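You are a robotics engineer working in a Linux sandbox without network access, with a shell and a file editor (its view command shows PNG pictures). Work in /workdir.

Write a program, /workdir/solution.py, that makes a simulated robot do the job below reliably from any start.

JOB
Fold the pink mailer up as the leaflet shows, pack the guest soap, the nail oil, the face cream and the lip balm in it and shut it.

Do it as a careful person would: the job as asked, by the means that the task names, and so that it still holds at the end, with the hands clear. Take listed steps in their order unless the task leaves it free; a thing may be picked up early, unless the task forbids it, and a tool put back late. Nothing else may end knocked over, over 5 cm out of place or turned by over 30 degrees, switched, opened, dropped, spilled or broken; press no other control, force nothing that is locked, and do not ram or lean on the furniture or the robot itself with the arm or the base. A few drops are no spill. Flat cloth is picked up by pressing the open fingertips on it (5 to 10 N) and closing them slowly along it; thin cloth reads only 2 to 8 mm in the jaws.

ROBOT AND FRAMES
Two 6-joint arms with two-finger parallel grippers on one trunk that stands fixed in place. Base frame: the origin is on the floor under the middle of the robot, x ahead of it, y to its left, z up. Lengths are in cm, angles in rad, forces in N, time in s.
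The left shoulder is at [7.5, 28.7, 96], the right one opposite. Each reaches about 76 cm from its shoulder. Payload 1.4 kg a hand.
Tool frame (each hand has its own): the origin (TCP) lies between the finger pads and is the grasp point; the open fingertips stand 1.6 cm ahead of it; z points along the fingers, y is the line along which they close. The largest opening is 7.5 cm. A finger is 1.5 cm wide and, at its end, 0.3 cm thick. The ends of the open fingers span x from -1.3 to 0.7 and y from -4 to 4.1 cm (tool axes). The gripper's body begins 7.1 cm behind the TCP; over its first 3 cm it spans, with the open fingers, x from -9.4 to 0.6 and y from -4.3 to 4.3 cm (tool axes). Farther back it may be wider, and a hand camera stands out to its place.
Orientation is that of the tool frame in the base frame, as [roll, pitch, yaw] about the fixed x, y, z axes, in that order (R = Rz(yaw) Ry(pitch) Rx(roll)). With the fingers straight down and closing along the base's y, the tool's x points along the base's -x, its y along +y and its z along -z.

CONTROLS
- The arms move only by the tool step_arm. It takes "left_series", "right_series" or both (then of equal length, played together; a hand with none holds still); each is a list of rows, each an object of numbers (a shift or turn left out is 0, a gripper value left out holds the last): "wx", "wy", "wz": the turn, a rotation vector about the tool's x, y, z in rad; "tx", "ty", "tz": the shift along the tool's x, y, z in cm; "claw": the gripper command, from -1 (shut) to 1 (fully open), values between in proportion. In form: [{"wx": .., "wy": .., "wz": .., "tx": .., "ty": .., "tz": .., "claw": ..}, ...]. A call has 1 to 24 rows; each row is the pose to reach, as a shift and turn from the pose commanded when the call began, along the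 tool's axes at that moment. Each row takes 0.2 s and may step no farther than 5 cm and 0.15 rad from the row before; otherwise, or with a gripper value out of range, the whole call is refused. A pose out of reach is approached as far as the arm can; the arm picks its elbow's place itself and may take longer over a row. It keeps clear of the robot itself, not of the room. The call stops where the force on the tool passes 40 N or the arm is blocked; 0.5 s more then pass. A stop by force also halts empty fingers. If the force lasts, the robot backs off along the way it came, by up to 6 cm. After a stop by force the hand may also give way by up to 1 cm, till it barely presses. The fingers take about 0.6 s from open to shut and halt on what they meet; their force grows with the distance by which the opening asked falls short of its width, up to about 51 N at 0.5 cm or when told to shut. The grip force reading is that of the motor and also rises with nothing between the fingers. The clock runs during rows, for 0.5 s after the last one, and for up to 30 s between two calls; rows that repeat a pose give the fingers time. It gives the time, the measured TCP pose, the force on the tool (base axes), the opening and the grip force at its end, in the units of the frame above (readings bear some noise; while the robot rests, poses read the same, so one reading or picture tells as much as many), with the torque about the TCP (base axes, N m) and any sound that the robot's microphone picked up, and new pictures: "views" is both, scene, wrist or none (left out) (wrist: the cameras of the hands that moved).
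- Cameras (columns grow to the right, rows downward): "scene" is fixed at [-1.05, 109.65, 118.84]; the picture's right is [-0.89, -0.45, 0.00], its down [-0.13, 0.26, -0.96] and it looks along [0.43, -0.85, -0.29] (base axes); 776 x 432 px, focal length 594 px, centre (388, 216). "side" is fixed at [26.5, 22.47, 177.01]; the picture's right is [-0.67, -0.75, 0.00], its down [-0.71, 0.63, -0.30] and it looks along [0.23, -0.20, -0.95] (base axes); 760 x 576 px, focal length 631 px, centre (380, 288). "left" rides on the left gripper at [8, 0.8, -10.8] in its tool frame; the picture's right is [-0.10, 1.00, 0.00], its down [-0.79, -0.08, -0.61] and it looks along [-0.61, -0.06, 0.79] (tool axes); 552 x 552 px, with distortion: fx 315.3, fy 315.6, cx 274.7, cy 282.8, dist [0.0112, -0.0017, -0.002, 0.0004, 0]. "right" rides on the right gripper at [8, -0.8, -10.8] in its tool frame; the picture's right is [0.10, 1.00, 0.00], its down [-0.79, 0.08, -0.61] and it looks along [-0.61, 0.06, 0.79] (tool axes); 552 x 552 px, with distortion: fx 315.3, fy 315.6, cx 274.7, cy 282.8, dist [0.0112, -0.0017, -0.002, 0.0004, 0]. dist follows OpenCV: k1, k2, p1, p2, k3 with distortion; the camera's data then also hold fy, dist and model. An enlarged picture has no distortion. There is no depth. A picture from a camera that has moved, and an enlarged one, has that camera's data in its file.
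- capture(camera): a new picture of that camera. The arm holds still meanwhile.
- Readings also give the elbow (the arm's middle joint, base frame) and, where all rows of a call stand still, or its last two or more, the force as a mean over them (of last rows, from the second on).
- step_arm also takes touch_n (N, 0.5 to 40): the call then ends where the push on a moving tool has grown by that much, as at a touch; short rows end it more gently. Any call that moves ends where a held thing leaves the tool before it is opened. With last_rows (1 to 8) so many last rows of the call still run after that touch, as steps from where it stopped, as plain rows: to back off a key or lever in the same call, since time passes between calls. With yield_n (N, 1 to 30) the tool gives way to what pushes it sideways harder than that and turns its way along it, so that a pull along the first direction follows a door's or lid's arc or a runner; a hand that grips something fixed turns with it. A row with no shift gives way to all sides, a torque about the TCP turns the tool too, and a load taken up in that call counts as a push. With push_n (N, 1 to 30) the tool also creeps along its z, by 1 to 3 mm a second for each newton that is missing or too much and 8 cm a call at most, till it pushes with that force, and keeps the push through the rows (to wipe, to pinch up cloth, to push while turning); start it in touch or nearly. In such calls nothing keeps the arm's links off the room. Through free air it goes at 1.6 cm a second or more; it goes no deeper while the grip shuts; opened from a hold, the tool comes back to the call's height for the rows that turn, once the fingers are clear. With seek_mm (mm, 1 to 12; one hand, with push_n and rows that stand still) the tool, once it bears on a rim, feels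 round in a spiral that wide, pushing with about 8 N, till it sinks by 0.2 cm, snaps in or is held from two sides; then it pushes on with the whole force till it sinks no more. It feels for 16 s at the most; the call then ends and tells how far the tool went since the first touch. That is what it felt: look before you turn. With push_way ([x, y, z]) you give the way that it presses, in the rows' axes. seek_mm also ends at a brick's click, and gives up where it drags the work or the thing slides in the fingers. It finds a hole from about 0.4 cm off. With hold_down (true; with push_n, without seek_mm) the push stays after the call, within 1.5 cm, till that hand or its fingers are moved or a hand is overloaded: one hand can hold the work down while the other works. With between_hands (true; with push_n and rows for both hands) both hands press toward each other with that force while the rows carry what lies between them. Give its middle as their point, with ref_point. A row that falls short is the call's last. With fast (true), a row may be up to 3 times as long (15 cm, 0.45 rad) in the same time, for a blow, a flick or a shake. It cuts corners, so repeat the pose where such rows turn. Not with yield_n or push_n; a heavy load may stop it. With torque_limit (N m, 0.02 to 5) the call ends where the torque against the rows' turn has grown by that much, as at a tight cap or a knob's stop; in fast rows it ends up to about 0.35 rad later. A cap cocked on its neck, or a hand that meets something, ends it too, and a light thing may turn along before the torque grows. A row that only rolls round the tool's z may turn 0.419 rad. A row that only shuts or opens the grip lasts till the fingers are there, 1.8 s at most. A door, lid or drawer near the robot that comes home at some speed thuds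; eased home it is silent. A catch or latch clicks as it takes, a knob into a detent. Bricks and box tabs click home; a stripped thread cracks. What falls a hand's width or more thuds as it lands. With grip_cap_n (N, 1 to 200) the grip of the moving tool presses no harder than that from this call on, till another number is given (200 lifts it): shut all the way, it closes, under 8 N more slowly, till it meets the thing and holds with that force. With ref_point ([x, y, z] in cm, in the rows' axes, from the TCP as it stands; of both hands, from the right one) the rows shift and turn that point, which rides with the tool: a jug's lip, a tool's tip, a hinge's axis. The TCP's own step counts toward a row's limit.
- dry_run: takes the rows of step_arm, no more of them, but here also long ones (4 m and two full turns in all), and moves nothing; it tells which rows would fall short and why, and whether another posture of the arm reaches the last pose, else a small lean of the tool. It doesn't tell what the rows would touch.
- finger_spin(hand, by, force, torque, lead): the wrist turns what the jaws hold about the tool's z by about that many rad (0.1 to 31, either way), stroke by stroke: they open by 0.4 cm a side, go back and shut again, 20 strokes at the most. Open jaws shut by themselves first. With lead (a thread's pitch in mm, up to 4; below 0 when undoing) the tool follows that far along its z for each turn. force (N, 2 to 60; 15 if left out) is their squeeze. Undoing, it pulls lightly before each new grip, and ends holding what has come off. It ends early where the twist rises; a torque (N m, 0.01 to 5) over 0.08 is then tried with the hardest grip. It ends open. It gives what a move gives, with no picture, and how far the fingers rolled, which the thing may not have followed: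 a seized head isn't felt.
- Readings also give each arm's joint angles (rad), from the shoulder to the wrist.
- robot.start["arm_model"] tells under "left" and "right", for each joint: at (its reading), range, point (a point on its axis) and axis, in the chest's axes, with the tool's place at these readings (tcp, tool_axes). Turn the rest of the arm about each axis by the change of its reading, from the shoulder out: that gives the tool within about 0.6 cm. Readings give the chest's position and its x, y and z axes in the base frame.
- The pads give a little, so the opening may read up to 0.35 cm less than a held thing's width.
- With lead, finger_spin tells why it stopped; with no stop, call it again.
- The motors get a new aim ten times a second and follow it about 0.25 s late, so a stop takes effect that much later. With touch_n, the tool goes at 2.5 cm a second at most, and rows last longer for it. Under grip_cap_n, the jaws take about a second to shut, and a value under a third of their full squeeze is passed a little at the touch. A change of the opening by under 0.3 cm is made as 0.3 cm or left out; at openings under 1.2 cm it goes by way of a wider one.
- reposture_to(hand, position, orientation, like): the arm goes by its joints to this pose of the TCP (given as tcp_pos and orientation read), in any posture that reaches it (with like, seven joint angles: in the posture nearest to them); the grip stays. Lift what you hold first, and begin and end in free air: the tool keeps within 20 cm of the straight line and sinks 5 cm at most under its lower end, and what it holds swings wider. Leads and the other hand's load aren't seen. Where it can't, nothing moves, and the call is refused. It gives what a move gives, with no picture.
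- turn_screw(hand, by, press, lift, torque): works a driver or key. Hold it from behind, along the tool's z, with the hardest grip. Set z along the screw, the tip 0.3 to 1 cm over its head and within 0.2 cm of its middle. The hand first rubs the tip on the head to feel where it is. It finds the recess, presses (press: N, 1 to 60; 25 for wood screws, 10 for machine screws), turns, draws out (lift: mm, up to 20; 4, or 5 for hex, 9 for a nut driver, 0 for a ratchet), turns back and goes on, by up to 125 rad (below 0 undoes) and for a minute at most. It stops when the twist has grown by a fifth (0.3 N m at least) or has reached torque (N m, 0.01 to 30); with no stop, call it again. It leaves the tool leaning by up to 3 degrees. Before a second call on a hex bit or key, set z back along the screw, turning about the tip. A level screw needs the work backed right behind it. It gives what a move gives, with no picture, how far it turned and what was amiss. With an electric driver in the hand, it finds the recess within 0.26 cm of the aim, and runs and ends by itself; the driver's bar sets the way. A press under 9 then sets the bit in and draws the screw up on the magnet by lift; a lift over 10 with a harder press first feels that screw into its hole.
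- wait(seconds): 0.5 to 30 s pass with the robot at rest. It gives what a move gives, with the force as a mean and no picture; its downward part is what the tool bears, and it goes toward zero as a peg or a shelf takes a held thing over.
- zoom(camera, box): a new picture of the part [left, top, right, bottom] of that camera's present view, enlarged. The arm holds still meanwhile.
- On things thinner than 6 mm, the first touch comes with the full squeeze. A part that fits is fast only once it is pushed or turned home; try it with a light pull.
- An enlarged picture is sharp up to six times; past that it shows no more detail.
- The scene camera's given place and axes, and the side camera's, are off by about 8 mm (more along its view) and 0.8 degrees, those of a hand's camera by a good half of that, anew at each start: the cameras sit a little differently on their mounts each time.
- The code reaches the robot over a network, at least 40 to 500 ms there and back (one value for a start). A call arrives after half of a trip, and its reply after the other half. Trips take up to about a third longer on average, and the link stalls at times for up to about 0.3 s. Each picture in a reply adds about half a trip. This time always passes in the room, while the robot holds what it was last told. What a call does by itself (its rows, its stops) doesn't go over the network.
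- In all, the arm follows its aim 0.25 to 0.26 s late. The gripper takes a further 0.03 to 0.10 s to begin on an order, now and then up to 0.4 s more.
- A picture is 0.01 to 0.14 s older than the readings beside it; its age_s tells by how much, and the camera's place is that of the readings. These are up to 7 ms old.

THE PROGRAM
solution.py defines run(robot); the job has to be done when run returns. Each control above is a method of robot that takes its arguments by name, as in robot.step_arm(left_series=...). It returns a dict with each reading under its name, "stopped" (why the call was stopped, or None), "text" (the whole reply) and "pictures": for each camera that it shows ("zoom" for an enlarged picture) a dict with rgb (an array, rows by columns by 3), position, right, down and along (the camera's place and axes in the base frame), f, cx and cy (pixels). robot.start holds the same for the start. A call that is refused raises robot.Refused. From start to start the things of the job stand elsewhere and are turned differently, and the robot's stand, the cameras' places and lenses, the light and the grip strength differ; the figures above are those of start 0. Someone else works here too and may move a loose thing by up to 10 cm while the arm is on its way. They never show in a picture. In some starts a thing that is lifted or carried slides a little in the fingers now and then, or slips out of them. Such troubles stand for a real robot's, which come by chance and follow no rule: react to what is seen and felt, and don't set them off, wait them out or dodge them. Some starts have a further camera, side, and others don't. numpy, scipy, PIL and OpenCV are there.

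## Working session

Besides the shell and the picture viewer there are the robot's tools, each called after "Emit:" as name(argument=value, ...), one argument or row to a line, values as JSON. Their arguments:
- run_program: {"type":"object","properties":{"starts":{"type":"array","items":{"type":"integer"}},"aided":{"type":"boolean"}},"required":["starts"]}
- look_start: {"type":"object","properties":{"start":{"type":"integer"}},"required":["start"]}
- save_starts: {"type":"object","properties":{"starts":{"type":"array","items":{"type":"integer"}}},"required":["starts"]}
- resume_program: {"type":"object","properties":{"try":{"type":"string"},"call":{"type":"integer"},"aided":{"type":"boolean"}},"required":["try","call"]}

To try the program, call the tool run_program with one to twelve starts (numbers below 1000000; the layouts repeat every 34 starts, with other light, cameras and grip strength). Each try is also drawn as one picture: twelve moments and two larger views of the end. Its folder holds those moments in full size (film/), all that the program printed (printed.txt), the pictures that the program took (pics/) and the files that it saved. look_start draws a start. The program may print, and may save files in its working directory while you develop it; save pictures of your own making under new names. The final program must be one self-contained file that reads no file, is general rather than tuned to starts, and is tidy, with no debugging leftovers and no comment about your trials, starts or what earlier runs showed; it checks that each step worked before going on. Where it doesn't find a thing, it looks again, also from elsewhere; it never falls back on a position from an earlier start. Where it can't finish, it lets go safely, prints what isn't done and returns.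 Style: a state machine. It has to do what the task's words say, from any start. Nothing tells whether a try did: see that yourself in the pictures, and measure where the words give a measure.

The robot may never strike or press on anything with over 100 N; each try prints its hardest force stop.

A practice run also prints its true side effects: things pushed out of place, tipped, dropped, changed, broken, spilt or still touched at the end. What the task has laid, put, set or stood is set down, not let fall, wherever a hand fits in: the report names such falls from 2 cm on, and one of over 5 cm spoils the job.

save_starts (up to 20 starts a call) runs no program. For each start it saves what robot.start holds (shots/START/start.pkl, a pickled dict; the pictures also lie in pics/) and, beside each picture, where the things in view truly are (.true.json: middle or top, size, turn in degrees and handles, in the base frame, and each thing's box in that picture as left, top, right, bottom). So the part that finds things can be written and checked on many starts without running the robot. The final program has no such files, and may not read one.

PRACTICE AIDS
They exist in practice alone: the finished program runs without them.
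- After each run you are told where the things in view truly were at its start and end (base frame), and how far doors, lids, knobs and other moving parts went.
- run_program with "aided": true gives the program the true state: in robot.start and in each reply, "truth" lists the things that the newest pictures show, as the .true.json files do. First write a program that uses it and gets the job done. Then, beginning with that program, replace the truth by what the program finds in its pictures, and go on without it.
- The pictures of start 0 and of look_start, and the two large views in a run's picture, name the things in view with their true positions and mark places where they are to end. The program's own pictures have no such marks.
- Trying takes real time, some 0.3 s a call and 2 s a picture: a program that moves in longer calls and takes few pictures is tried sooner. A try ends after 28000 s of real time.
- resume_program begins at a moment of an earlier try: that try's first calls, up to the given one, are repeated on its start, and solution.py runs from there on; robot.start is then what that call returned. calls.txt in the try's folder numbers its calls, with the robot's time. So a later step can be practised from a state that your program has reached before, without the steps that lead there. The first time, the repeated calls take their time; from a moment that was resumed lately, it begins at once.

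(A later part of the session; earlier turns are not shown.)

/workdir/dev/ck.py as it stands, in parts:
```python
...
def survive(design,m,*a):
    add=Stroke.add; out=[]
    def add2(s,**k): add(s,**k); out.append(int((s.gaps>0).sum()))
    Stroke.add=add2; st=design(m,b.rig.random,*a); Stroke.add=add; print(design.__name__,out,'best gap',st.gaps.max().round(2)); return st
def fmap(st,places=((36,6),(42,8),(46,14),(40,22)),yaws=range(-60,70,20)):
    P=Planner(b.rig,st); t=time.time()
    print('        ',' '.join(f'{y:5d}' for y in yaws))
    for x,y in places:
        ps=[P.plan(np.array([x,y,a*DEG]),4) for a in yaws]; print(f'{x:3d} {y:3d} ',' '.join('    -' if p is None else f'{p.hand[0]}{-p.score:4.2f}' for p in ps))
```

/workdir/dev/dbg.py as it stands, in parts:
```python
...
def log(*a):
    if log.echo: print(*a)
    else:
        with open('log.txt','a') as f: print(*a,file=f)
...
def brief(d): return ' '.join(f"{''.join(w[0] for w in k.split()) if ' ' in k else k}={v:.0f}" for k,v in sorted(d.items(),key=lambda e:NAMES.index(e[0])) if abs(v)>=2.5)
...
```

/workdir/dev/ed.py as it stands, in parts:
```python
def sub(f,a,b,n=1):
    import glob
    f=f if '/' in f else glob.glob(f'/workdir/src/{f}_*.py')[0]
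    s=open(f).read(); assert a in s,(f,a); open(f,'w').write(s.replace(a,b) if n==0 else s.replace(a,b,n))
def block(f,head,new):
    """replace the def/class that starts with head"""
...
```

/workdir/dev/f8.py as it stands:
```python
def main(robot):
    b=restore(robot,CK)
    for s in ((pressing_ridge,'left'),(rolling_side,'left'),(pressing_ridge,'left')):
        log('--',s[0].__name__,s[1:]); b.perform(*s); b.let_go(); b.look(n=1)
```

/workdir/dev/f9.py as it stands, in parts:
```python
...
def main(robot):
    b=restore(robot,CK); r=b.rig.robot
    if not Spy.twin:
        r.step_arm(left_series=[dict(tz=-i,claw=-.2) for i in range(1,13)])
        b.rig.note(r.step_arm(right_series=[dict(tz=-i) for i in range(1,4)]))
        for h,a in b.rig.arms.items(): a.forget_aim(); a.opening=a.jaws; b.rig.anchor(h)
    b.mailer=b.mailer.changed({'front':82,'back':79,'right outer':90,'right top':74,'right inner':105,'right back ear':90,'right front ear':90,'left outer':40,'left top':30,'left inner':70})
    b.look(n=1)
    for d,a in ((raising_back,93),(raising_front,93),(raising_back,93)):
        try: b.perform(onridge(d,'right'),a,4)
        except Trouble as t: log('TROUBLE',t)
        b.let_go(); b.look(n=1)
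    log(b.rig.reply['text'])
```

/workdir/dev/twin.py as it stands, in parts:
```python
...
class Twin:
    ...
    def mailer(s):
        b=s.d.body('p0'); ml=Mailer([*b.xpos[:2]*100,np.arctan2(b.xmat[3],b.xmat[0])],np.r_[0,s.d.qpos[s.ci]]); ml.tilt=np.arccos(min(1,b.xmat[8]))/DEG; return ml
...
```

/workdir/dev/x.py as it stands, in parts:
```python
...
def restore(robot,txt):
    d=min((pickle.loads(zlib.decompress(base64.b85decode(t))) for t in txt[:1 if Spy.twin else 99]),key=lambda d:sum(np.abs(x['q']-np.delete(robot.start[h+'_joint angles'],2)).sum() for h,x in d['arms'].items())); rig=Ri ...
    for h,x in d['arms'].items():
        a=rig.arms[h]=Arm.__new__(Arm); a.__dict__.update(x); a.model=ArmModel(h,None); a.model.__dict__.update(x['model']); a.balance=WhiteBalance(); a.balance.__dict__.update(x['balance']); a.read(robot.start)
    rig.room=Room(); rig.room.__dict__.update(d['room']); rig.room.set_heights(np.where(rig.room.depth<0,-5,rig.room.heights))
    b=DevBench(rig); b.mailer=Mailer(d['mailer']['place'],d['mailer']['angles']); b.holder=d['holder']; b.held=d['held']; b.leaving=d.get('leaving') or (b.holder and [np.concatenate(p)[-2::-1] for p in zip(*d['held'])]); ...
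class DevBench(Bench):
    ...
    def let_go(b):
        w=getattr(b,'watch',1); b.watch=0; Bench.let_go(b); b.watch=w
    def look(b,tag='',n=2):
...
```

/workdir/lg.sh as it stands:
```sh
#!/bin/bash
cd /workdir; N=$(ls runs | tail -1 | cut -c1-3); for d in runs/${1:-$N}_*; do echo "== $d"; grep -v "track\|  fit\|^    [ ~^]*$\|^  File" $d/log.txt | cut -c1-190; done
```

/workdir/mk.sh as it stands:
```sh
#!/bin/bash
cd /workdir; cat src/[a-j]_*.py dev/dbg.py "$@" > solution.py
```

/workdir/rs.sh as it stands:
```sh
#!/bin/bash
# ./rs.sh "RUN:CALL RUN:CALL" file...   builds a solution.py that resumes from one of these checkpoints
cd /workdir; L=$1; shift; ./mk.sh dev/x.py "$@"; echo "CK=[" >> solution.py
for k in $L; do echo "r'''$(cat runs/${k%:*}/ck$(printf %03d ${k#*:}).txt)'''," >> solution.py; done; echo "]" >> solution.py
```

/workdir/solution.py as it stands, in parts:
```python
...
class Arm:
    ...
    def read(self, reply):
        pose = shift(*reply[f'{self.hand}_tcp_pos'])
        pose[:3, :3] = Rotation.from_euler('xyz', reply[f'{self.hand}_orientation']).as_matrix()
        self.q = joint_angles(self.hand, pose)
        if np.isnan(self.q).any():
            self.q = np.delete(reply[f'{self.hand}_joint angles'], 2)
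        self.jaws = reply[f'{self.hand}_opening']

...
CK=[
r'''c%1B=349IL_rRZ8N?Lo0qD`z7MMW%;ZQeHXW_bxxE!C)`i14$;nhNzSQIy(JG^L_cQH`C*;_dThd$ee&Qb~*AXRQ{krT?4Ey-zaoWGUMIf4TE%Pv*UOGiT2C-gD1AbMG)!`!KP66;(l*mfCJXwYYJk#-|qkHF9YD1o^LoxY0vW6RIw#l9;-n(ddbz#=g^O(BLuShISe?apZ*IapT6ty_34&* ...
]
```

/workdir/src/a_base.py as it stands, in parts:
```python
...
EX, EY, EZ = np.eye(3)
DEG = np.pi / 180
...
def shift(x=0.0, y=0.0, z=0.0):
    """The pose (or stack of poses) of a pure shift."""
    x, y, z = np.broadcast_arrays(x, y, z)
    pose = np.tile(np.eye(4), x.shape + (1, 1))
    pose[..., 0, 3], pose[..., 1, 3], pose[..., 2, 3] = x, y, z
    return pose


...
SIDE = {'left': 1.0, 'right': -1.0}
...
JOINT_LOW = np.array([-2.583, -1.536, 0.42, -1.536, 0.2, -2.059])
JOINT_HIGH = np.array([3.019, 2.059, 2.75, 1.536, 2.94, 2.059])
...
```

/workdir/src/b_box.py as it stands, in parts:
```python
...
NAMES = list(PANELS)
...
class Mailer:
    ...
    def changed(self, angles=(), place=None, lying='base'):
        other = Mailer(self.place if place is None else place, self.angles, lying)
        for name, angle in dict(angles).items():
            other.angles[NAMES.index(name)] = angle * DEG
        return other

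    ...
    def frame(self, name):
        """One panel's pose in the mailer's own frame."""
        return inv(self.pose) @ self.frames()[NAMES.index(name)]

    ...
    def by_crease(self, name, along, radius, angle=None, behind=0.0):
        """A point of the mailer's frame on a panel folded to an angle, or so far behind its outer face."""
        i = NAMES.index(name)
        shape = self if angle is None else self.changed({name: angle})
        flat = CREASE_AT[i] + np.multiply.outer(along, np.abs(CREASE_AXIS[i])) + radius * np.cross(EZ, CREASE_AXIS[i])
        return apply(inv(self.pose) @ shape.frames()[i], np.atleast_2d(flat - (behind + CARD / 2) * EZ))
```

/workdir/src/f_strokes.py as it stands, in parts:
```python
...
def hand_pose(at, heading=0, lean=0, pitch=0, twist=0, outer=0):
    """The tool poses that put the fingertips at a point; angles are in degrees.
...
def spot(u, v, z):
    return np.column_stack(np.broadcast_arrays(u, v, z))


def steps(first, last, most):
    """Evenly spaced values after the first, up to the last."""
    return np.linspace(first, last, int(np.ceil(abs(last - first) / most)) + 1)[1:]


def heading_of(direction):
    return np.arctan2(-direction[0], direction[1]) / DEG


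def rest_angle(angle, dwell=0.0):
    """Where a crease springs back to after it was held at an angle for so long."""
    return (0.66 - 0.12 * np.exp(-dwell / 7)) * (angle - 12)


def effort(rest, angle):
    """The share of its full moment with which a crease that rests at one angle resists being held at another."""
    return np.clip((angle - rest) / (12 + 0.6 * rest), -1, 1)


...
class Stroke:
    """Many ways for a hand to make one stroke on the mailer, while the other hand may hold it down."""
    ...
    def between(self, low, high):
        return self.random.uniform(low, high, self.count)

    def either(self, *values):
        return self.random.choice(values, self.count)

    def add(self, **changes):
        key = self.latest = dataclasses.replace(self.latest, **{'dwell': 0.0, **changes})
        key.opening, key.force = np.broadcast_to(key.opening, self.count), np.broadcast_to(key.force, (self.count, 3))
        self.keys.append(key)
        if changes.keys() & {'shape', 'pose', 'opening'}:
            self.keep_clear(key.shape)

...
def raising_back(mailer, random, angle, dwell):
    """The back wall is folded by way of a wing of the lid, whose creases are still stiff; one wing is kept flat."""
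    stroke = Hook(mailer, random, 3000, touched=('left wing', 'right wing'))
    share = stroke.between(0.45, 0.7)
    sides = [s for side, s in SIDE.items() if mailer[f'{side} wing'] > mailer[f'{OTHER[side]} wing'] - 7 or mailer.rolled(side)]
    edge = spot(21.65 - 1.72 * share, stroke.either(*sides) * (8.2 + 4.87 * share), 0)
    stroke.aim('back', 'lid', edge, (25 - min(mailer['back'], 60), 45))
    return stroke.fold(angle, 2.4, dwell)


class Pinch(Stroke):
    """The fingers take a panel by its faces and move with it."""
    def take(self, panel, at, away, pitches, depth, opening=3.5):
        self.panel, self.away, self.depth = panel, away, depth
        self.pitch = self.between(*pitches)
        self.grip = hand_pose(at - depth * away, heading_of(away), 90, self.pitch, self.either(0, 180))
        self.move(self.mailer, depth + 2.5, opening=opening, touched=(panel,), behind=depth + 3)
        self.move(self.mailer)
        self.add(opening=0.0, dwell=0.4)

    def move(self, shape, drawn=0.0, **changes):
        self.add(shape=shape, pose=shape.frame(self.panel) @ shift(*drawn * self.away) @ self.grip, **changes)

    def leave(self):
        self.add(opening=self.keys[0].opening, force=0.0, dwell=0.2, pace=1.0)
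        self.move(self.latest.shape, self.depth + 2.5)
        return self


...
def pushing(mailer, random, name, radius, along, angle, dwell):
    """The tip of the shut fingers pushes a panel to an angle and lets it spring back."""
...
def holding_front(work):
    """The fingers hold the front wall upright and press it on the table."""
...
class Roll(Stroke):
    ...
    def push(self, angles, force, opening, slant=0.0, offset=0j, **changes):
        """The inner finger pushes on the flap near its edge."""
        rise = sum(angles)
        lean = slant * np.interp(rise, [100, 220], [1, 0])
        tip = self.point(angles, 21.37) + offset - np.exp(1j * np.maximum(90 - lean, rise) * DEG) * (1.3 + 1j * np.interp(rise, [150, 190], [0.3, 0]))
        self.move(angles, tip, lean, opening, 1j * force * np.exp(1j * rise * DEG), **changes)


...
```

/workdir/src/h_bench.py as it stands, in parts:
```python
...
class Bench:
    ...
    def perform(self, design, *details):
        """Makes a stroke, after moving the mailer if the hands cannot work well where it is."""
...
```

```bash
cd /workdir && ./lg.sh
```

```text
== runs/049_start18
-- pressing_ridge ('left',)
   plan left -0.37 [-0.9,10.9,5.5] up[-6,7,4] cam[-8,-5,-3] hold [-5.6,-6.4,3.2] up[0,-2,10] cam[0,-10,-2] call 0
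      4 r (49.66 10.82 -10.8) front=89 back=89 lt=37 li=71 rfe=90 rbe=90 ro=90 rt=93 ri=86 err [ 0.  -0.  -0.1] F [0.  0.2 0.1] jaw 0.25
      6 r (49.63 10.82 -10.7) front=91 back=89 lt=37 li=71 rfe=90 rbe=90 ro=90 rt=93 ri=86 err [-0.1 -0.1 -0.6] F [ -0.3  -0.2 -13.6] jaw 0.25
      9 l (49.64 10.76 -10.8) front=91 lfe=89 lbe=89 lo=87 lt=66 li=78 rfe=90 ro=90 rt=93 ri=86 err [-0.2 -0.2 -0.7] F [ -0.8  -3.3 -10.6] jaw 3.66
      11 l (49.64 10.76 -10.8) front=91 lfe=90 lbe=90 lo=90 lt=98 li=61 rfe=90 ro=90 rt=93 ri=86 err [-0.5 -0.5 -1.1] F [ -1.2  -1.9 -19.4] jaw 5.36
      14 l (49.64 10.76 -10.8) front=91 lo=52 lt=55 li=63 lw=12 rfe=90 rbe=90 ro=90 rt=93 ri=86 err [-0.2 -0.1 -0.2] F [ 0.7 -0.2  0. ] jaw 7.5
944s  true (48.73 10.13 -11.4) front=91 back=89 lfe=88 lo=52 lt=55 li=63 lw=12 rfe=90 rbe=90 ro=90 rt=93 ri=86 | est lbe=83 
CHECKPOINT 20 
-- rolling_side ('left',)
   plan left -1.15 [-1.0,12.1,5.7] up[-5,5,7] cam[-9,-3,-4] hold [-5.6,-4.8,3.5] up[0,-6,8] cam[0,-8,-6] call 20
      23 r (49.30 10.76 -11.8) front=91 back=89 lfe=88 li=63 rfe=90 ro=90 rt=93 ri=86 err [-0.2 -0.1 -0.3] F [ 0.2 -0.8  0.5] jaw 0.25
      25 r (49.43 10.78 -11.9) front=91 back=89 lfe=88 li=63 rfe=90 ro=90 rt=93 ri=86 err [-0.4 -0.4 -0.9] F [ -0.4  -0.9 -13. ] jaw 0.25
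      29 l (49.44 10.73 -12.0) front=91 lfe=90 lbe=90 lo=90 lt=70 li=111 rfe=90 ro=90 rt=93 ri=86 err [-0.  -0.   0.8] F [ 2.4 -0.1 -4.1] jaw 0.92
   [call 31 ] heard: click, click
      32 l (49.44 10.73 -12.0) front=91 lfe=90 lbe=90 lo=90 lt=81 li=99 rfe=90 ro=90 rt=93 ri=86 err [-0.4 -0.1  0.2] F [  1.6   0.2 -16.2] jaw 0.97 heard: click, click
986s  true (48.58 10.12 -12.4) front=91 back=89 lfe=90 lbe=90 lo=90 lt=81 li=99 lw=12 rt=93 | est rfe=89 rbe=90 ro=91 ri=86 
CHECKPOINT 39 
-- pressing_ridge ('left',)
   plan left -0.14 [-0.7,9.1,4.2] up[-4,8,4] cam[-9,-4,-2] hold [-5.6,-6.0,3.2] up[0,-2,10] cam[0,-10,-2] call 39
      43 r (49.37 10.70 -12.2) front=91 back=89 lfe=90 li=99 rfe=90 ro=90 rt=93 ri=86 err [-0.1  0.2  0.1] F [ 0.3 -0.2 -0.1] jaw 0.25
      45 r (49.40 10.76 -11.8) front=91 back=89 lfe=90 li=99 rfe=90 ro=90 rt=93 ri=86 err [-0.2 -0.  -0.4] F [ -0.1  -0.1 -14.1] jaw 0.25
      49 l (49.42 10.76 -11.7) front=91 lfe=90 lbe=90 lo=90 lt=95 li=86 rfe=90 ro=90 rt=93 ri=86 err [-0.5 -0.3 -1.2] F [ -1.5  -1.4 -19.1] jaw 5.41
      53 l (49.44 10.76 -12.0) front=91 lfe=90 lo=90 lt=94 li=86 lw=12 rfe=90 ro=90 rt=93 ri=86 err [-0.1 -0.  -0. ] F [-0.4 -0.3  0.7] jaw 7.5
1027s  true (48.52 10.10 -12.6) front=91 lfe=90 lo=90 lt=94 lw=12 rfe=90 rbe=90 ro=90 rt=93 ri=86 | est back=90 lbe=90 li=100 
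CHECKPOINT 58 
```

View /workdir/runs/049_start18/film.png

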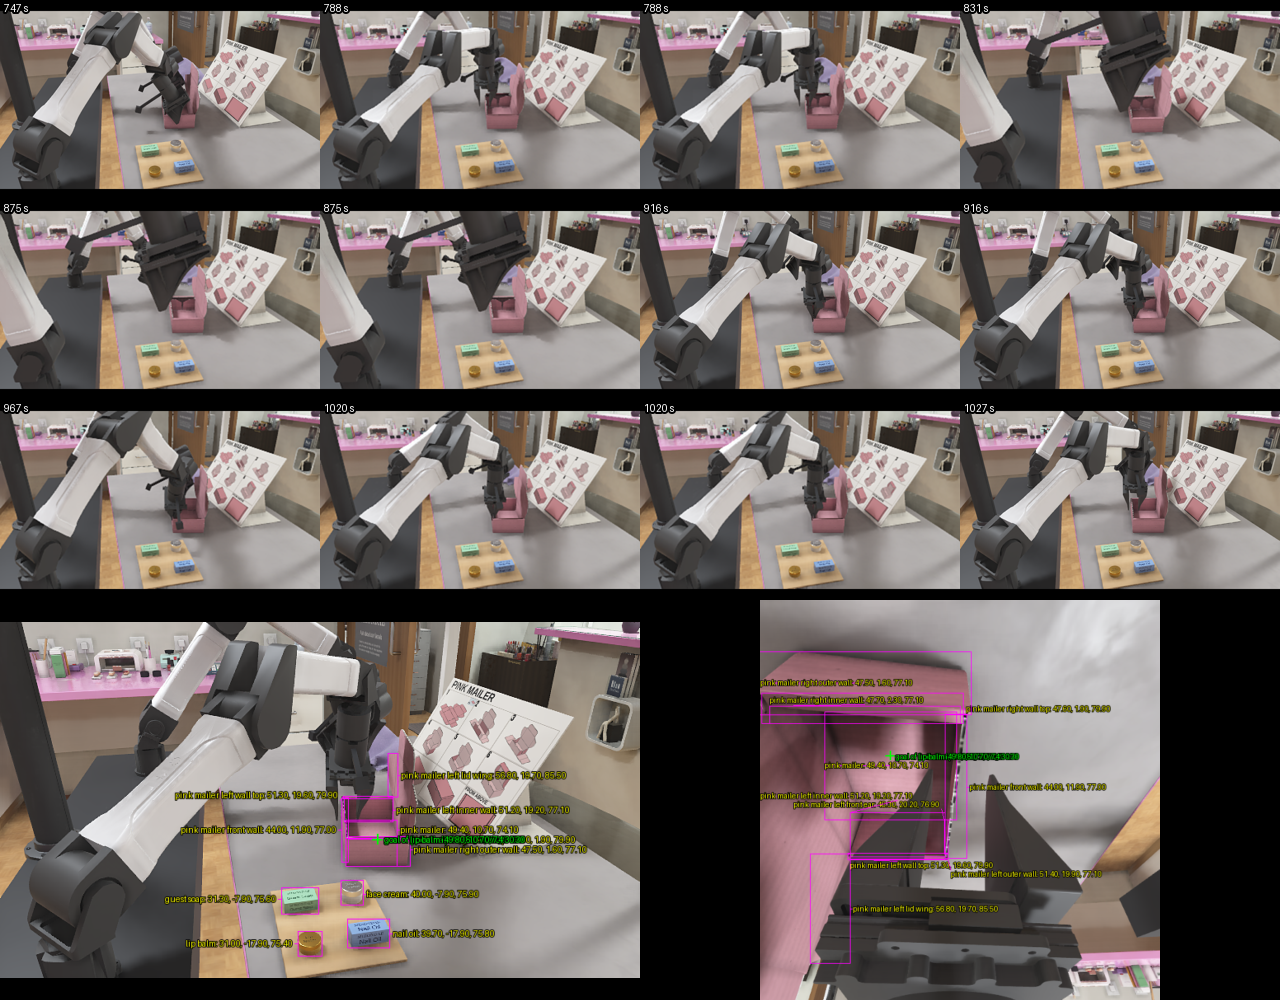

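```bash
cd /workdir
cat dev/ed.py dev/ck.py dev/tw.py dev/dbg.py; sed -n 1,131p dev/twin.py | grep -n "range\|limit" | cut -c1-220
```

```text
def sub(f,a,b,n=1):
    import glob
    f=f if '/' in f else glob.glob(f'/workdir/src/{f}_*.py')[0]
    s=open(f).read(); assert a in s,(f,a); open(f,'w').write(s.replace(a,b) if n==0 else s.replace(a,b,n))
def block(f,head,new):
    """replace the def/class that starts with head"""
    import glob,re
    f=f if '/' in f else glob.glob(f'/workdir/src/{f}_*.py')[0]
    L=open(f).read().split('\n'); i=[k for k,l in enumerate(L) if l.lstrip().startswith(head)]; assert len(i)==1,(f,head,i); i=i[0]
    ind=len(L[i])-len(L[i].lstrip()); j=i+1
    while j<len(L) and (not L[j].strip() or len(L[j])-len(L[j].lstrip())>ind): j+=1
    while not L[j-1].strip(): j-=1
    if not new:
        while j<len(L) and not L[j].strip(): j+=1
    open(f,'w').write('\n'.join(L[:i]+(new.strip('\n').split('\n') if new else [])+L[j:]))
# exec this after ./rs.sh: gives tw,b on the twin
exec(open('/workdir/dev/tw.py').read().split('try: main')[0].replace('int(sys.argv[1])','LAYOUT'))
b=restore(tw,CK)
def survive(design,m,*a):
    add=Stroke.add; out=[]
    def add2(s,**k): add(s,**k); out.append(int((s.gaps>0).sum()))
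    Stroke.add=add2; st=design(m,b.rig.random,*a); Stroke.add=add; print(design.__name__,out,'best gap',st.gaps.max().round(2)); return st
def fmap(st,places=((36,6),(42,8),(46,14),(40,22)),yaws=range(-60,70,20)):
    P=Planner(b.rig,st); t=time.time()
    print('        ',' '.join(f'{y:5d}' for y in yaws))
    for x,y in places:
        ps=[P.plan(np.array([x,y,a*DEG]),4) for a in yaws]; print(f'{x:3d} {y:3d} ',' '.join('    -' if p is None else f'{p.hand[0]}{-p.score:4.2f}' for p in ps))
# run the current solution.py (a resume program) on the twin: python dev/tw.py LAYOUT
exec(open('/workdir/solution.py').read()); import sys,os,glob; exec(open('/workdir/dev/twin.py').read()); log.echo=True; os.chdir('/tmp')
tw=Twin(int(sys.argv[1])); _r=restore; Spy.twin=1; checkpoint=lambda *a:0
def restore(robot,txt):
    b=_r(robot,txt); b.off=np.eye(4); b.side=False
    for k,(h,a) in enumerate(b.rig.arms.items()):
        q=joint_angles(h,a.model.tool(a.aim)) if b.holder!=h else PARKED[h]; a.model.errors[:]=0; tw.d.qpos[tw.qa[h]:][:6]=tw.d.ctrl[8*k:][:6]=a.q=a.aim=a.told=q; tw.cmd[h]=tool_pose(h,q)
    b.holder=None; tw.put(b.mailer); b.rig.note(tw.wait(.5)); return b
try: main(tw)
finally: tw.save(4,20)

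import pickle
np.set_printoptions(precision=2, suppress=True, linewidth=200)
def log(*a):
    if log.echo: print(*a)
    else:
        with open('log.txt','a') as f: print(*a,file=f)
log.echo=False
class Spy:
    """counts calls, keeps truth"""
    def __init__(s, robot): s.r=robot; s.start=robot.start; s.n=0; s.truth=robot.start.get('truth'); s.Refused=robot.Refused; s.t=0
    def __getattr__(s, k):
        f=getattr(s.r,k)
        def g(**kw):
            s.n+=1; r=f(**kw)
            if r.get('pictures'): s.truth=r.get('truth')
            s.t=r.get('time_s',s.t)
            for l in r['text'].split('\n'):
                if any(w in l.lower() for w in ('sound','heard','click','thud','short')): log('   [call',s.n,']',l[:200])
            return r
        return g
_view=Rig.view
def _saving_view(self, hand, picture=None):
    picture = picture or self.robot.capture(camera=hand)['pictures'][hand]
    v=_view(self,hand,picture); p=dict(picture); p['rgb']=cv2.imencode('.jpg',p['rgb'],[cv2.IMWRITE_JPEG_QUALITY,97,cv2.IMWRITE_JPEG_SAMPLING_FACTOR,cv2.IMWRITE_JPEG_SAMPLING_FACTOR_444])[1]
    if not getattr(self.robot,'twin',0) == 1:
        pickle.dump(dict(pic=p,hand=hand,q=v.q,way=v.way,pose=v.pose,own=self.arms[hand].balls(),other=self.arms[OTHER[hand]].balls(),counts=self.arms[hand].balance.counts,truth=self.robot.truth,jaws=self.arms[hand].jaws),open(f'view{self.robot.n:03d}{hand[0]}.pkl','wb'))
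    return v
Rig.view=_saving_view
Spy.twin=0
def true_place(truth):
    T={t['name']:t for t in truth or []}
    if 'pink mailer' not in T: return None
    m=T['pink mailer']; A=[];B=[]
    for n,p in (('front wall',(-5.68,0)),('back wall',(5.68,0)),('right outer wall',(0,-9.33)),('left outer wall',(0,9.33))):
        if 'pink mailer '+n in T: A.append(complex(*p)); B.append(complex(*T['pink mailer '+n]['pivot'][:2]))
    if len(A)<2: return np.array([*m['centre'][:2],wrap((m['yaw']+90)*DEG)])
    A=np.array(A+[0]);B=np.array(B+[complex(*m['centre'][:2])]); yaw=np.angle(((B-B.mean())*np.conj(A-A.mean())).sum()); c=B.mean()-A.mean()*np.exp(1j*yaw)
    return np.array([c.real,c.imag,yaw])
TN={'front wall':'front','back wall':'back','lid':'lid','tuck flap':'tuck'}
for _s in SIDE: TN.update({f'{_s} front ear':f'{_s} front ear',f'{_s} back ear':f'{_s} back ear',f'{_s} outer wall':f'{_s} outer',f'{_s} wall top':f'{_s} top',f'{_s} inner wall':f'{_s} inner',f'{_s} lid wing':f'{_s} wing'})
def true_angles(truth): return {TN[t['name'][12:]]:t['now'] for t in truth or [] if 'now' in t and t['name'][12:] in TN}
def brief(d): return ' '.join(f"{''.join(w[0] for w in k.split()) if ' ' in k else k}={v:.0f}" for k,v in sorted(d.items(),key=lambda e:NAMES.index(e[0])) if abs(v)>=2.5)
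def pp(p): return 'None' if p is None else f'({p[0]:.2f} {p[1]:.2f} {p[2]/DEG:.1f})'
def zoom(robot, cam, P, size):
    if not hasattr(zoom,'c'): zoom.c={}
    if cam not in zoom.c: zoom.c[cam]=robot.start['pictures'].get(cam) or robot.capture(camera=cam)['pictures'][cam]
    c=zoom.c[cam]; Q=np.array([c['right'],c['down'],c['along']])@(np.array(P)-c['position'])
    x,y=c['f']*Q[0]/Q[2]+c['cx'],c['f']*Q[1]/Q[2]+c['cy']; H,W=c['rgb'].shape[:2]
    w=c['f']*size/Q[2]/2; hh=w*H/W; x=min(max(x,w),W-w); y=min(max(y,hh),H-hh)
    return robot.zoom(camera=cam,box=[int(x-w),int(y-hh),int(x+w),int(y+hh)])
def hzoom(rig,h,P,size):
    a=rig.arms[h]; c=rig.robot.start['pictures'].get(h) or dict(f=315,cx=276,cy=276); Q=apply(inv(a.model.camera(a.q,a.way)),np.array([P]))[0]
    x,y=c['f']*Q[0]/Q[2]+c['cx'],c['f']*Q[1]/Q[2]+c['cy']; w=c['f']*size/Q[2]/2; x,y=np.clip([x,y],w,552-w)
    return rig.robot.zoom(camera=h,box=[int(x-w),int(y-w),int(x+w),int(y+w)])

def pose_text(P): return f"{np.round((P@[0,0,TIP,1])[:3],1).tolist()} up{np.round(-P[:3,2]*10).astype(int).tolist()} cam{np.round(P[:3,0]*10).astype(int).tolist()}".replace(', ',',')
def plan_text(st,p): return f"   plan {p.hand} {p.score:.2f} {pose_text(st.keys[1].pose[p.way])}"+('' if p.hold is None else f" hold {pose_text(p.hold[0].keys[p.hold[0].pause].pose[p.hold[1]])}")
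17:        fing=''.join(f'<body gravcomp="1"><joint name="{h}f{sg}" type="slide" axis="0 {sg} 0" damping="150" armature=".5"/>'+''.join(G(f'type="mesh" mesh="f{sg}{k}"',.02) for k in range(3))+'</body>' for sg in (1,-1))
22:        act+=''.join(f'<position joint="{h}{j}" kp="{KP[j]}"/>' for j in range(6))+''.join(f'<position joint="{h}f{sg}" kp="20000" forcerange="-50 50"/>' for sg in (1,-1))
37:        j=f'<joint name="c{i}" axis="{_v(CREASE_AXIS[i])}" stiffness="{L}" damping="{L*.1}" armature="2e-5" range="{PAR["neg"]*DEG} {(120 if "inner" in n or "top" in n else 136 if n in WALLS else 178)*DEG}"/>' if i el
38:        return f'<body name="p{i}" pos="{_v(CREASE_AT[i]-CREASE_AT[max(PARENT[i],0)])}">{j}{g}'+''.join(panel(k) for k in range(len(NAMES)) if PARENT[k]==i)+'</body>'
54:        s.qa={h:m.joint(h+'0').qposadr[0] for h in SIDE}; s.ca=m.joint('c1').qposadr[0]; s.ci=np.array([m.joint(f'c{i}').qposadr[0] for i in range(1,17)]); s.cj=[m.joint(f'c{i}').id for i in range(1,17)]; s.k0=m.jnt_s
78:        for i in range(len(list(S.values())[0])):
82:            for j in range(10): s.d.ctrl+=(b-a)/10; s.tick()
83:        for j in range(25): s.tick()
88:        for j in range(int(seconds*50)): s.tick()
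91:        X=np.stack(np.meshgrid(np.arange(W)+.5-cx,np.arange(H)+.5-cy,[f]),-1).reshape(-1,3); r=unit(X)@C[:3,:3].T; g=np.zeros(len(r),np.int32); t=np.zeros(len(r)); N=np.zeros(3*len(r))
98:        for k,l in enumerate([f'{s.d.time:.1f} tilt {ml.tilt:.0f}']+[' '.join(w[i:i+5]) for i in range(0,len(w),5)]): cv2.putText(im,l,(2,10+10*k),0,.33,(255,255,0),1,cv2.LINE_AA)
103:        cv2.imwrite('/workdir/pics/sheet.png',np.vstack([np.hstack(ims[i:i+cols]) for i in range(0,len(ims),cols)])[...,::-1])
128:    for i in range(s.d.ncon):
```

```bash
cd /workdir && python - <<'E'
exec(open('dev/ed.py').read())
sub('f',"""self.grip = hand_pose(at - depth * away, heading_of(away), 90""","""self.grip = hand_pose(at - depth * away, heading_of(away.T), 90""")
sub('f',"shift(*drawn * self.away) @ self.grip","shift(*drawn * self.away.T) @ self.grip")
open('src/f_strokes.py','a').write('''

def folding_tuck(mailer, random, angle, dwell):
    """The fingers take the tuck by one end and turn it, while they keep the lid upright."""
    stroke = Pinch(mailer, random, 3000)
    stroke.holding = lambda: holding_front(stroke)
    sign, start = stroke.either(-1, 1), mailer['tuck']
    rest = max(rest_angle(angle, dwell), start)
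    stroke.take('tuck', spot(stroke.between(24.5, 25.5), 7.73 * sign, 0), np.outer(sign, EY), (-45, 45), 2.8, 2.5)
    for now in steps(start, angle, 20):
        stroke.move(mailer.changed({'tuck': now}), force=1.3 * effort(start, now) * EX, dwell=dwell * (now == angle))
    for now in steps(angle, rest, 25):
        stroke.move(mailer.changed({'tuck': now}), force=1.3 * effort(rest, now) * EX)
    return stroke.leave()


def folding_wing(mailer, random, side, angle, dwell):
    """A wing is pushed near the lid's crease, where that bears the push."""
    stroke = pushing(mailer, random, f'{side} wing', 3.3, (15.5, 16.5), angle, dwell)
    stroke.holding = lambda: holding_front(stroke)
    return stroke


def shutting(mailer, random):
    """The fingers straddle the tuck's crease and lead the tuck in behind the front wall; the rear one presses the lid home."""
    stroke = Stroke(mailer, random, 2000, held=False, touched=('lid', 'tuck'), behind=6, pace=0.6)
    v, pitch, twist = stroke.between(-3, 3), stroke.between(-50, 50), stroke.either(0, 180)
    stroke.costs += np.abs(pitch) / 150

    def move(lid, tuck, spread=0.0, drawn=0.0, lean=None, **changes):
        shape = mailer.changed({'lid': lid, 'tuck': tuck})
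        rear = shape.by_crease('lid', v, 8.5)
        chord = (shape.by_crease('tuck', v, 2.2) - rear)[0]
        lean = np.arctan2(-chord[2], -chord[0]) / DEG if lean is None else lean
        opening = np.linalg.norm(chord)
        pose = hand_pose(rear, heading_of(-EX), lean, pitch, twist, -opening / 2 - spread / 2 * (lid > 65))
        stroke.add(shape=shape, pose=pose @ shift(z=-drawn), opening=opening + spread, **changes)

    start, tuck = mailer['lid'], mailer['tuck']
    move(start, tuck, 1.5, 4.5)
    move(start, tuck, 1.5)
    move(start + 4, 117, force=-2 * EZ, dwell=0.1)
    for now in steps(start + 4, 70, 12):
        move(now, 117, force=[-0.7 * (now < 25), 0, -np.interp(now, [15, 45], [4, 2])], dwell=0.1)
    move(80, 103, 0.8, lean=12, force=-3 * EZ, dwell=0.1)
    move(90, 92, 1.6, lean=0, force=-4 * EZ, dwell=0.1)
    move(90, 92, 1.6, lean=0, force=-12 * EZ, dwell=3)
    move(90, 92, 1.6, lean=0, force=0.0, pace=1.0)
    move(90, 92, 1.6, 5, lean=0)
    return stroke
''')
open('dev/f8.py','w').write('''def main(robot):
    b=restore(robot,CK); b.mailer=b.mailer.changed({'left inner':86})
    for s in ((folding_tuck,155,8),(folding_wing,'left',155,8),(folding_wing,'right',155,8),(shutting,)):
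        log('--',s[0].__name__,s[1:]); b.perform(*s); b.let_go(); b.look(n=1)
''')
E
./rs.sh "049_start18:58" dev/f8.py; cat > /tmp/a.py <<'E'
LAYOUT=18; exec(open('/workdir/dev/ck.py').read())
m=b.mailer.changed({'left inner':86}); print(brief({k:m[k] for k in NAMES}))
st=survive(folding_tuck,m,155,8); fmap(st)
m=m.changed({'tuck':90})
for s in SIDE: st=survive(folding_wing,m,s,155,8); fmap(st)
m=m.changed({'left wing':92,'right wing':92})
st=survive(shutting,m); fmap(st)
E
timeout 500 python /tmp/a.py
```

```text
front=91 back=90 lfe=90 lbe=90 lo=90 lt=94 li=86 lw=12 rfe=90 rbe=90 ro=90 rt=93 ri=86
folding_tuck [2973, 2017, 1679, 1623, 1574, 1481, 1324, 1160, 920, 97, 0, 0, 0, 0, 0, 0] best gap -0.0
           -60   -40   -20     0    20    40    60
 36   6      -     -     -     -     -     -     -
 42   8      -     -     -     -     -     -     -
 46  14      -     -     -     -     -     -     -
 40  22      -     -     -     -     -     -     -
folding_wing [25229, 14208, 11353, 10342, 8804, 6847, 4746, 3002, 1863, 1072, 588, 588, 588, 588, 588, 588] best gap 3.23
           -60   -40   -20     0    20    40    60
 36   6      -     - l2.38 l0.96 l1.29     -     -
 42   8      -     -     - l1.21 l0.98 l1.66     -
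 46  14      -     -     - l4.00 l1.10     -     -
 40  22      -     -     - l1.91 l1.11     -     -
folding_wing [25094, 13710, 11087, 10307, 8996, 7143, 4933, 2830, 1589, 902, 476, 476, 475, 474, 474, 474] best gap 2.88
           -60   -40   -20     0    20    40    60
 36   6  r2.53 r2.67 r1.11 r1.08     -     -     -
 42   8  r2.23 r1.65 r1.12 r1.98     -     -     -
 46  14  r1.03 r1.53 r1.87 r1.96     -     -     -
 40  22  r1.24 r1.25 r1.13 r1.57     -     -     -
shutting [2000, 1964, 1943, 1943, 1943, 1943, 1943, 1943, 1869, 1869, 1805, 1805, 1805, 1805] best gap 3.53
           -60   -40   -20     0    20    40    60
 36   6      - r0.14 r0.27     - l0.40 l0.18 l0.06
 42   8  r0.22 r0.21 r0.43     -     - l0.24 l0.11
 46  14  r0.31 r0.26     -     -     - l0.30 l0.17
 40  22      - r0.29     -     -     -     - l0.21
```

```bash
cd /workdir && sed -n 1,119p src/d_room.py
```

```text
# ---------------------------------------------------------------- keeping clear

def _hand_balls():
    """Balls that cover a hand: x, y, z and radius in the tool frame, and the finger (-1, 0, 1) that carries each."""
    finger = ((0.15, 0.15, (0.45, -0.45)), (1.0, 0.25, (0.35, -1.1)), (2.0, 0.35, (0.25, -0.75, -1.75)),
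              (3.0, 0.52, (0.1, -1.1, -2.3)), (4.0, 0.75, (-0.15, -1.5, -2.95)), (5.5, 1.1, (-0.5, -2.5, -4.5)),
              (7.0, 1.4, (-0.8, -3.2, -5.6, -8.0)))
    balls = [(x, side * radius, TIP - back, radius, side) for back, radius, xs in finger for x in xs for side in (-1, 1)]
    balls += [(x, y, -8.3, 1.5, 0) for x in (-1, -4.4, -7.8) for y in (-2.9, 0, 2.9)]
    balls += [(-4.4, 0, -12, 3.0, 0), (-4.4, 0, -16.6, 3.3, 0), (8.7, 0, -11.7, 1.7, 0), (5.5, 0, -11.5, 1.0, 0),
              (2.5, 0, -11.5, 1.0, 0)]
    return np.array(balls)


HAND_BALLS = _hand_balls()
WRIST_BALLS = np.array([(6.7, 0, -7.6, 3.7), (6.4, 0, -4.5, 3.2)])
FOREARM_BALLS = np.array([(25, 0, 5.7, 5.2), (20.5, 0, 5.8, 5.2), (15, 0, 5, 5.7), (9, 0, 4.5, 6.8), (2.5, 0, 4.5, 8.4),
                          (-0.5, 0, 0, 6.8)])
UPPER_BALLS = np.array([(0, 0, 0, 6), (0, 0, 7, 5), (0, 0, 13, 4.5), (0, 0, 19, 4.5)])
BALL_RADII = np.r_[HAND_BALLS[:, 3], WRIST_BALLS[:, 3], FOREARM_BALLS[:, 3], UPPER_BALLS[:, 3]]
BEHIND_TIP = np.r_[TIP - HAND_BALLS[:, 2], [20] * len(WRIST_BALLS), [30] * len(FOREARM_BALLS), [60] * len(UPPER_BALLS)]


def hand_balls(pose, opening):
    return apply(pose, HAND_BALLS[:, :3] + np.asarray(opening, float)[..., None, None] / 2 * HAND_BALLS[:, 4:] * EY)


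def arm_balls(model, q, opening):
    """The middles of the balls that cover an arm."""
    links = model.links(q)
    return np.concatenate([hand_balls(links[5], opening), apply(links[3], WRIST_BALLS[:, :3]),
                           apply(links[2], FOREARM_BALLS[:, :3]), apply(links[1], UPPER_BALLS[:, :3])], -2)


def _outer_balls():
    """Enough of the balls to tell how near two arms are."""
    middles, chosen = hand_balls(np.eye(4), WIDE), []
    for k in np.argsort(-HAND_BALLS[:, 3], kind='stable'):
        if all(np.linalg.norm(middles[k] - middles[j]) + HAND_BALLS[k, 3] - HAND_BALLS[j, 3] > 2.5 for j in chosen):
            chosen.append(k)
    return np.r_[chosen, 0, 1, len(HAND_BALLS):len(BALL_RADII)]


OUTER_BALLS = _outer_balls()


def gap_between(balls, others):
    """For each posture of one arm, its smallest gap to the other arm in any of its postures."""
    balls, others, radii = balls[..., OUTER_BALLS, :], others[..., OUTER_BALLS, :].reshape(-1, 3), BALL_RADII[OUTER_BALLS]
    apart = np.unique(np.round(others / 1.5) @ [1e6, 1e3, 1] + np.resize(radii, len(others)) / 10, return_index=True)[1]
    distance = (cdist(balls.reshape(-1, 3), others[apart]) - radii[apart % len(radii)]).min(1)
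    return (distance.reshape(balls.shape[:-1]) - radii).min(-1)


def body_gap(balls):
    """For each posture of an arm, its smallest gap to the robot's platform, its mast and its own upper arm."""
    x, y, z = np.moveaxis(balls, -1, 0)
    platform = np.hypot(np.maximum(x - 15.5, 0), np.maximum(np.abs(z - 86) - 4, 0))
    shoulder, upward = balls[..., -4:-3, :], unit(balls[..., -1:, :] - balls[..., -4:-3, :])
    along = np.clip(((balls - shoulder) * upward).sum(-1, keepdims=True), 0, UPPER_ARM)
    upper_arm = np.linalg.norm(balls - shoulder - along * upward, axis=-1) - 5.5
    return (np.minimum(np.hypot(x + 1, y) - 4, np.where(BEHIND_TIP < 30, np.minimum(platform, upper_arm), 99)) - BALL_RADII).min(-1)


def grid_cells(points):
    cell = np.clip(np.round(np.nan_to_num(points[..., :2]) - GRID[0, 0, :2]), 0, np.array(GRID.shape[:2]) - 1).astype(int)
    return cell[..., 0], cell[..., 1]


class Room:
    """What stands on and around the table, as heights over its grid."""

    def __init__(self):
        self.free = np.zeros(GRID.shape[:2], bool)
        self.set_heights(np.where(GRID[..., 0] > 64, 30.0, 3.5))

    def set_heights(self, heights):
        self.heights = heights.astype(np.float32)
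        self.near = np.array([cv2.dilate(self.heights, disc(radius)) for radius in range(11)])

    def gaps(self, balls):
        """How far each ball is above what lies under it."""
        under = self.near[(np.ceil(BALL_RADII + 0.6).astype(int), *grid_cells(balls))]
        return np.where(BEHIND_TIP > 30, np.inf, balls[..., 2] - BALL_RADII - TABLE - under)

    def conflicts(self, mailer, places, margin=2, overhang=4.0):
        """For each place, how many points of the mailer would meet something there or lack the table's support."""
        points = apply(on_table(places) @ inv(mailer.pose), mailer.points()[::5])
        base = apply(on_table(places), OUTLINES[0])
        meets = points[..., 2] < TABLE + 1.2 * self.near[(margin, *grid_cells(points))] - 1
        meets |= (points[..., 0] < 17) & (points[..., 2] > 81)
        return meets.sum(-1) + 20 * (self.depth[grid_cells(base)] < -overhang).sum(-1)

    def survey(self, views, mailer):
        """Maps the bare table, its front edge and the board from views of the flat blank and its surroundings."""
        blank = panel_at(apply(inv(mailer.pose), GRID)) != 255
        beside = grown(blank, 2) & ~blank
        table, wood = np.zeros((2, *blank.shape))
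        for view in views:
            red, blue, light = tints(view.rgb)
            even = ndimage.gaussian_gradient_magnitude(np.log(light), 1.2) < 0.018
            patches, count = ndimage.label(opened((np.abs(red) < 0.09) & (np.abs(blue) < 0.11) & even & ~view.hidden, 2))
            pixels = view.project(GRID)[0]
            patches = ndimage.map_coordinates(patches, [pixels[..., 1], pixels[..., 0]], order=0)
            table += (patches > 0) & (np.bincount(patches[beside], minlength=count + 1) > 8)[patches]
            wood += view.from_above(view.wood)
        rows = np.flatnonzero((table > 0).any(0))
        ys, nearest = GRID[0, rows, 1], GRID[(table[:, rows] > 0).argmax(0), 0, 0]
        slopes, starts = np.meshgrid(np.arange(-0.35, 0.35, 0.005), np.arange(12, 45, 0.25))
        behind = nearest - starts[..., None] - slopes[..., None] * ys
        best = ((np.abs(behind) < 0.7).sum(-1) - (behind < -1).sum(-1)).argmax()
        self.depth = GRID[..., 0] - starts.flat[best] - slopes.flat[best] * GRID[..., 1] + 1.0
        self.free = ~grown(~grown((table > 0) | blank, 2), 2) & (self.depth > 0)
        self.free |= grown(self.free, 4) & (self.depth >= 0) & (self.depth < 5) & ~grown(opened((wood > 0.5) & (self.depth > 3), 2), 2)
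        low = self.free | (self.depth < 28) | grown(ndimage.binary_fill_holes(grown(opened(wood > 0.5, 1), 1)), 3)
        heights = np.minimum(3.5 + 2 * ndimage.distance_transform_edt(~low), 30)
        self.set_heights(np.where(self.depth < 0, -5, np.where(self.free, 0, heights)))
```

```bash
cd /workdir && python - <<'E'
exec(open('dev/ed.py').read())
sub('f',"""spot(stroke.between(24.5, 25.5), 7.73 * sign, 0), np.outer(sign, EY), (-45, 45), 2.8, 2.5)""","""spot(stroke.between(24.3, 25.6), 7.73 * sign, 0), np.outer(sign, EY), (-60, 60), 2.5, 2.5)""")
block('f','def shutting','''
def shutting(mailer, random):
    """The fingers straddle the tuck's crease and lead the tuck in behind the front wall; the rear one presses the lid home."""
    stroke = Stroke(mailer, random, 2000, held=False, touched=('lid', 'tuck'), behind=6, pace=0.6)
    v, pitch, twist = stroke.between(-3, 3), stroke.between(-50, 50), stroke.either(0, 180)
    start = mailer['lid']
    first, last = start + stroke.between(-30, -8), stroke.between(24, 40)
    stroke.costs += np.abs(pitch) / 150

    def straddle(lid, tuck, spread=0.0, drawn=0.0, **changes):
        shape, lean = mailer.changed({'lid': lid, 'tuck': tuck}), first + (last - first) * (lid - start) / (70 - start)
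        tip, normal = shape.by_crease('tuck', v, 2.4), shape.frame('lid')[:3, 2]
        opening = spread + (shape.by_crease('lid', v, 0) - tip) @ normal / (spot(np.cos(lean * DEG), 0, np.sin(lean * DEG)) @ normal)
        stroke.add(shape=shape, pose=hand_pose(tip, heading_of(-EX), lean, pitch, twist, opening / 2) @ shift(z=-drawn), opening=opening, **changes)

    def press(lid, lean, opening, drawn=0.0, **changes):
        shape = mailer.changed({'lid': lid, 'tuck': 180 - lid})
        pose = hand_pose(shape.by_crease('lid', v, 8.5), heading_of(-EX), lean, pitch, twist, -opening / 2)
        stroke.add(shape=shape, pose=pose @ shift(z=-drawn), opening=opening, **changes)

    straddle(start, mailer['tuck'], 1.5, 4)
    straddle(start, mailer['tuck'], 1.0)
    straddle(start, 100, 0.7, force=-1.5 * EZ, dwell=0.1)
    straddle(start, 117, 0.2, force=-2.5 * EZ, dwell=0.1)
    for now in steps(start, 70, 12):
        straddle(now, 117, force=[-0.7 * (now < 25), 0, -np.interp(now, [15, 45], [3.5, 2])], dwell=0.1)
    press(80, 12, 3.8, force=-3 * EZ, dwell=0.1)
    press(90, 0, 4.6, force=-4 * EZ, dwell=0.1)
    press(90, 0, 4.6, force=-12 * EZ, dwell=3)
    press(90, 0, 4.6, force=0.0, pace=1.0)
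    press(90, 0, 4.6, 5)
    return stroke
''')
sub('dev/f8.py','folding_tuck,155','folding_tuck,130')
E
./rs.sh "049_start18:58" dev/f8.py; cat > /tmp/a.py <<'E'
LAYOUT=18; exec(open('/workdir/dev/ck.py').read())
m=b.mailer.changed({'left inner':86}); print(brief({k:m[k] for k in NAMES}))
for a in (115,130): st=survive(folding_tuck,m,a,8); fmap(st,yaws=range(-80,100,20))
m=m.changed({'tuck':72})
m=m.changed({'left wing':92,'right wing':92})
st=survive(shutting,m); fmap(st)
E
timeout 500 python /tmp/a.py
```

```text
front=91 back=90 lfe=90 lbe=90 lo=90 lt=94 li=86 lw=12 rfe=90 rbe=90 ro=90 rt=93 ri=86
folding_tuck [2748, 1952, 1681, 1615, 1574, 1495, 1397, 1251, 1091, 1091, 1091, 1091, 1091, 1091] best gap 2.89
           -80   -60   -40   -20     0    20    40    60    80
 36   6      -     -     -     -     -     -     -     -     -
 42   8      -     -     -     -     -     -     -     -     -
 46  14  r0.77     -     - r1.23 r0.85     -     -     -     -
 40  22      - r1.61 r0.80 r1.00 r0.89     -     -     -     -
folding_tuck [2704, 1938, 1713, 1656, 1604, 1543, 1435, 1282, 1121, 403, 403, 403, 403, 403, 403] best gap 1.23
           -80   -60   -40   -20     0    20    40    60    80
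 36   6      -     -     -     -     -     -     -     -     -
 42   8      -     -     -     -     -     -     -     -     -
 46  14      -     -     -     -     -     -     -     -     -
 40  22      -     -     -     -     -     -     -     -     -
shutting [2000, 1922, 1922, 1922, 1922, 1922, 1922, 1922, 1922, 1850, 1850, 1818, 1818, 1818, 1818] best gap 3.36
           -60   -40   -20     0    20    40    60
 36   6  r0.12 r0.09 r0.16 l0.19 l0.09 l0.06 l0.02
 42   8  r0.18 r0.17 r0.26 l0.33 l0.16 l0.09 l0.05
 46  14  l0.28 r0.26 r0.51     - l0.25 l0.13 l0.08
 40  22  l0.12 r0.28 r0.45     - l0.22 l0.09 l0.05
```

```bash
cd /workdir && python - <<'E'
exec(open('dev/ed.py').read())
sub('f',"heading_of(away.T)","heading_of(away)")
sub('f',"shift(*drawn * self.away.T) @ self.grip","shift(*drawn * self.away) @ self.grip")
block('f','def folding_tuck','''
def folding_tuck(mailer, random, angle, dwell):
    """The fingers take the tuck and turn it, while they keep the lid upright."""
    stroke, start = Pinch(mailer, random, 3000), mailer['tuck']
    stroke.holding = lambda: holding_front(stroke)
    rest = max(rest_angle(angle, dwell), start)
    stroke.take('tuck', spot(27.45, stroke.between(-6, 6), 0), EX, (-85, 85), 3.2, 2.8)
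    for now in steps(start, angle, 20):
        stroke.move(mailer.changed({'tuck': now}), force=1.3 * effort(start, now) * EX, dwell=dwell * (now == angle))
    for now in steps(angle, rest, 25):
        stroke.move(mailer.changed({'tuck': now}), force=1.3 * effort(rest, now) * EX)
    return stroke.leave()
''')
E
./rs.sh "049_start18:58" dev/f8.py; cat > /tmp/a.py <<'E'
LAYOUT=18; exec(open('/workdir/dev/ck.py').read())
m=b.mailer.changed({'left inner':86}); print(JOINT_LOW/DEG,JOINT_HIGH/DEG)
for a in (90,105,120): st=survive(folding_tuck,m,a,8); fmap(st,((36,6),(42,8),(50,10),(46,14),(40,22)),yaws=range(-80,100,20))
E
timeout 500 python /tmp/a.py
```

```text
[-147.99  -88.01   24.06  -88.01   11.46 -117.97] [172.98 117.97 157.56  88.01 168.45 117.97]
folding_tuck [2849, 2411, 2109, 2076, 2060, 2046, 2022, 1986, 1986, 1986, 1986, 1986] best gap 3.71
           -80   -60   -40   -20     0    20    40    60    80
 36   6      -     -     -     -     - r1.01     -     -     -
 42   8  r0.44 r1.26     - r0.80 r0.97     -     -     -     -
 50  10      - r1.88 r1.34 r0.53 r0.58     -     -     -     -
 46  14  r1.23 r0.52 r1.19     - r0.57     -     -     -     -
 40  22      - r0.58 r0.85 r1.02 r0.54     -     -     -     -
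folding_tuck [2870, 2434, 2105, 2075, 2056, 2038, 2012, 1985, 1937, 1937, 1937, 1937, 1937] best gap 3.14
           -80   -60   -40   -20     0    20    40    60    80
 36   6      -     -     -     -     -     -     -     -     -
 42   8  r1.48     -     -     -     -     -     -     -     -
 50  10  r1.46 r1.48     - r0.83 r0.61     -     -     -     -
 46  14  r1.09 r1.14     - r1.29 r0.62     -     -     -     -
 40  22      - r0.85 r1.06 r1.06 r0.57     -     -     -     -
folding_tuck [2877, 2418, 2114, 2082, 2057, 2030, 2010, 1982, 1944, 975, 975, 975, 975, 975, 975] best gap 2.12
           -80   -60   -40   -20     0    20    40    60    80
 36   6      -     -     -     -     -     -     -     -     -
 42   8      -     -     -     -     -     -     -     -     -
 50  10      -     -     -     - r1.16     -     -     -     -
 46  14      -     -     -     - r1.33     -     -     -     -
 40  22      -     -     -     - r1.35     -     -     -     -
```

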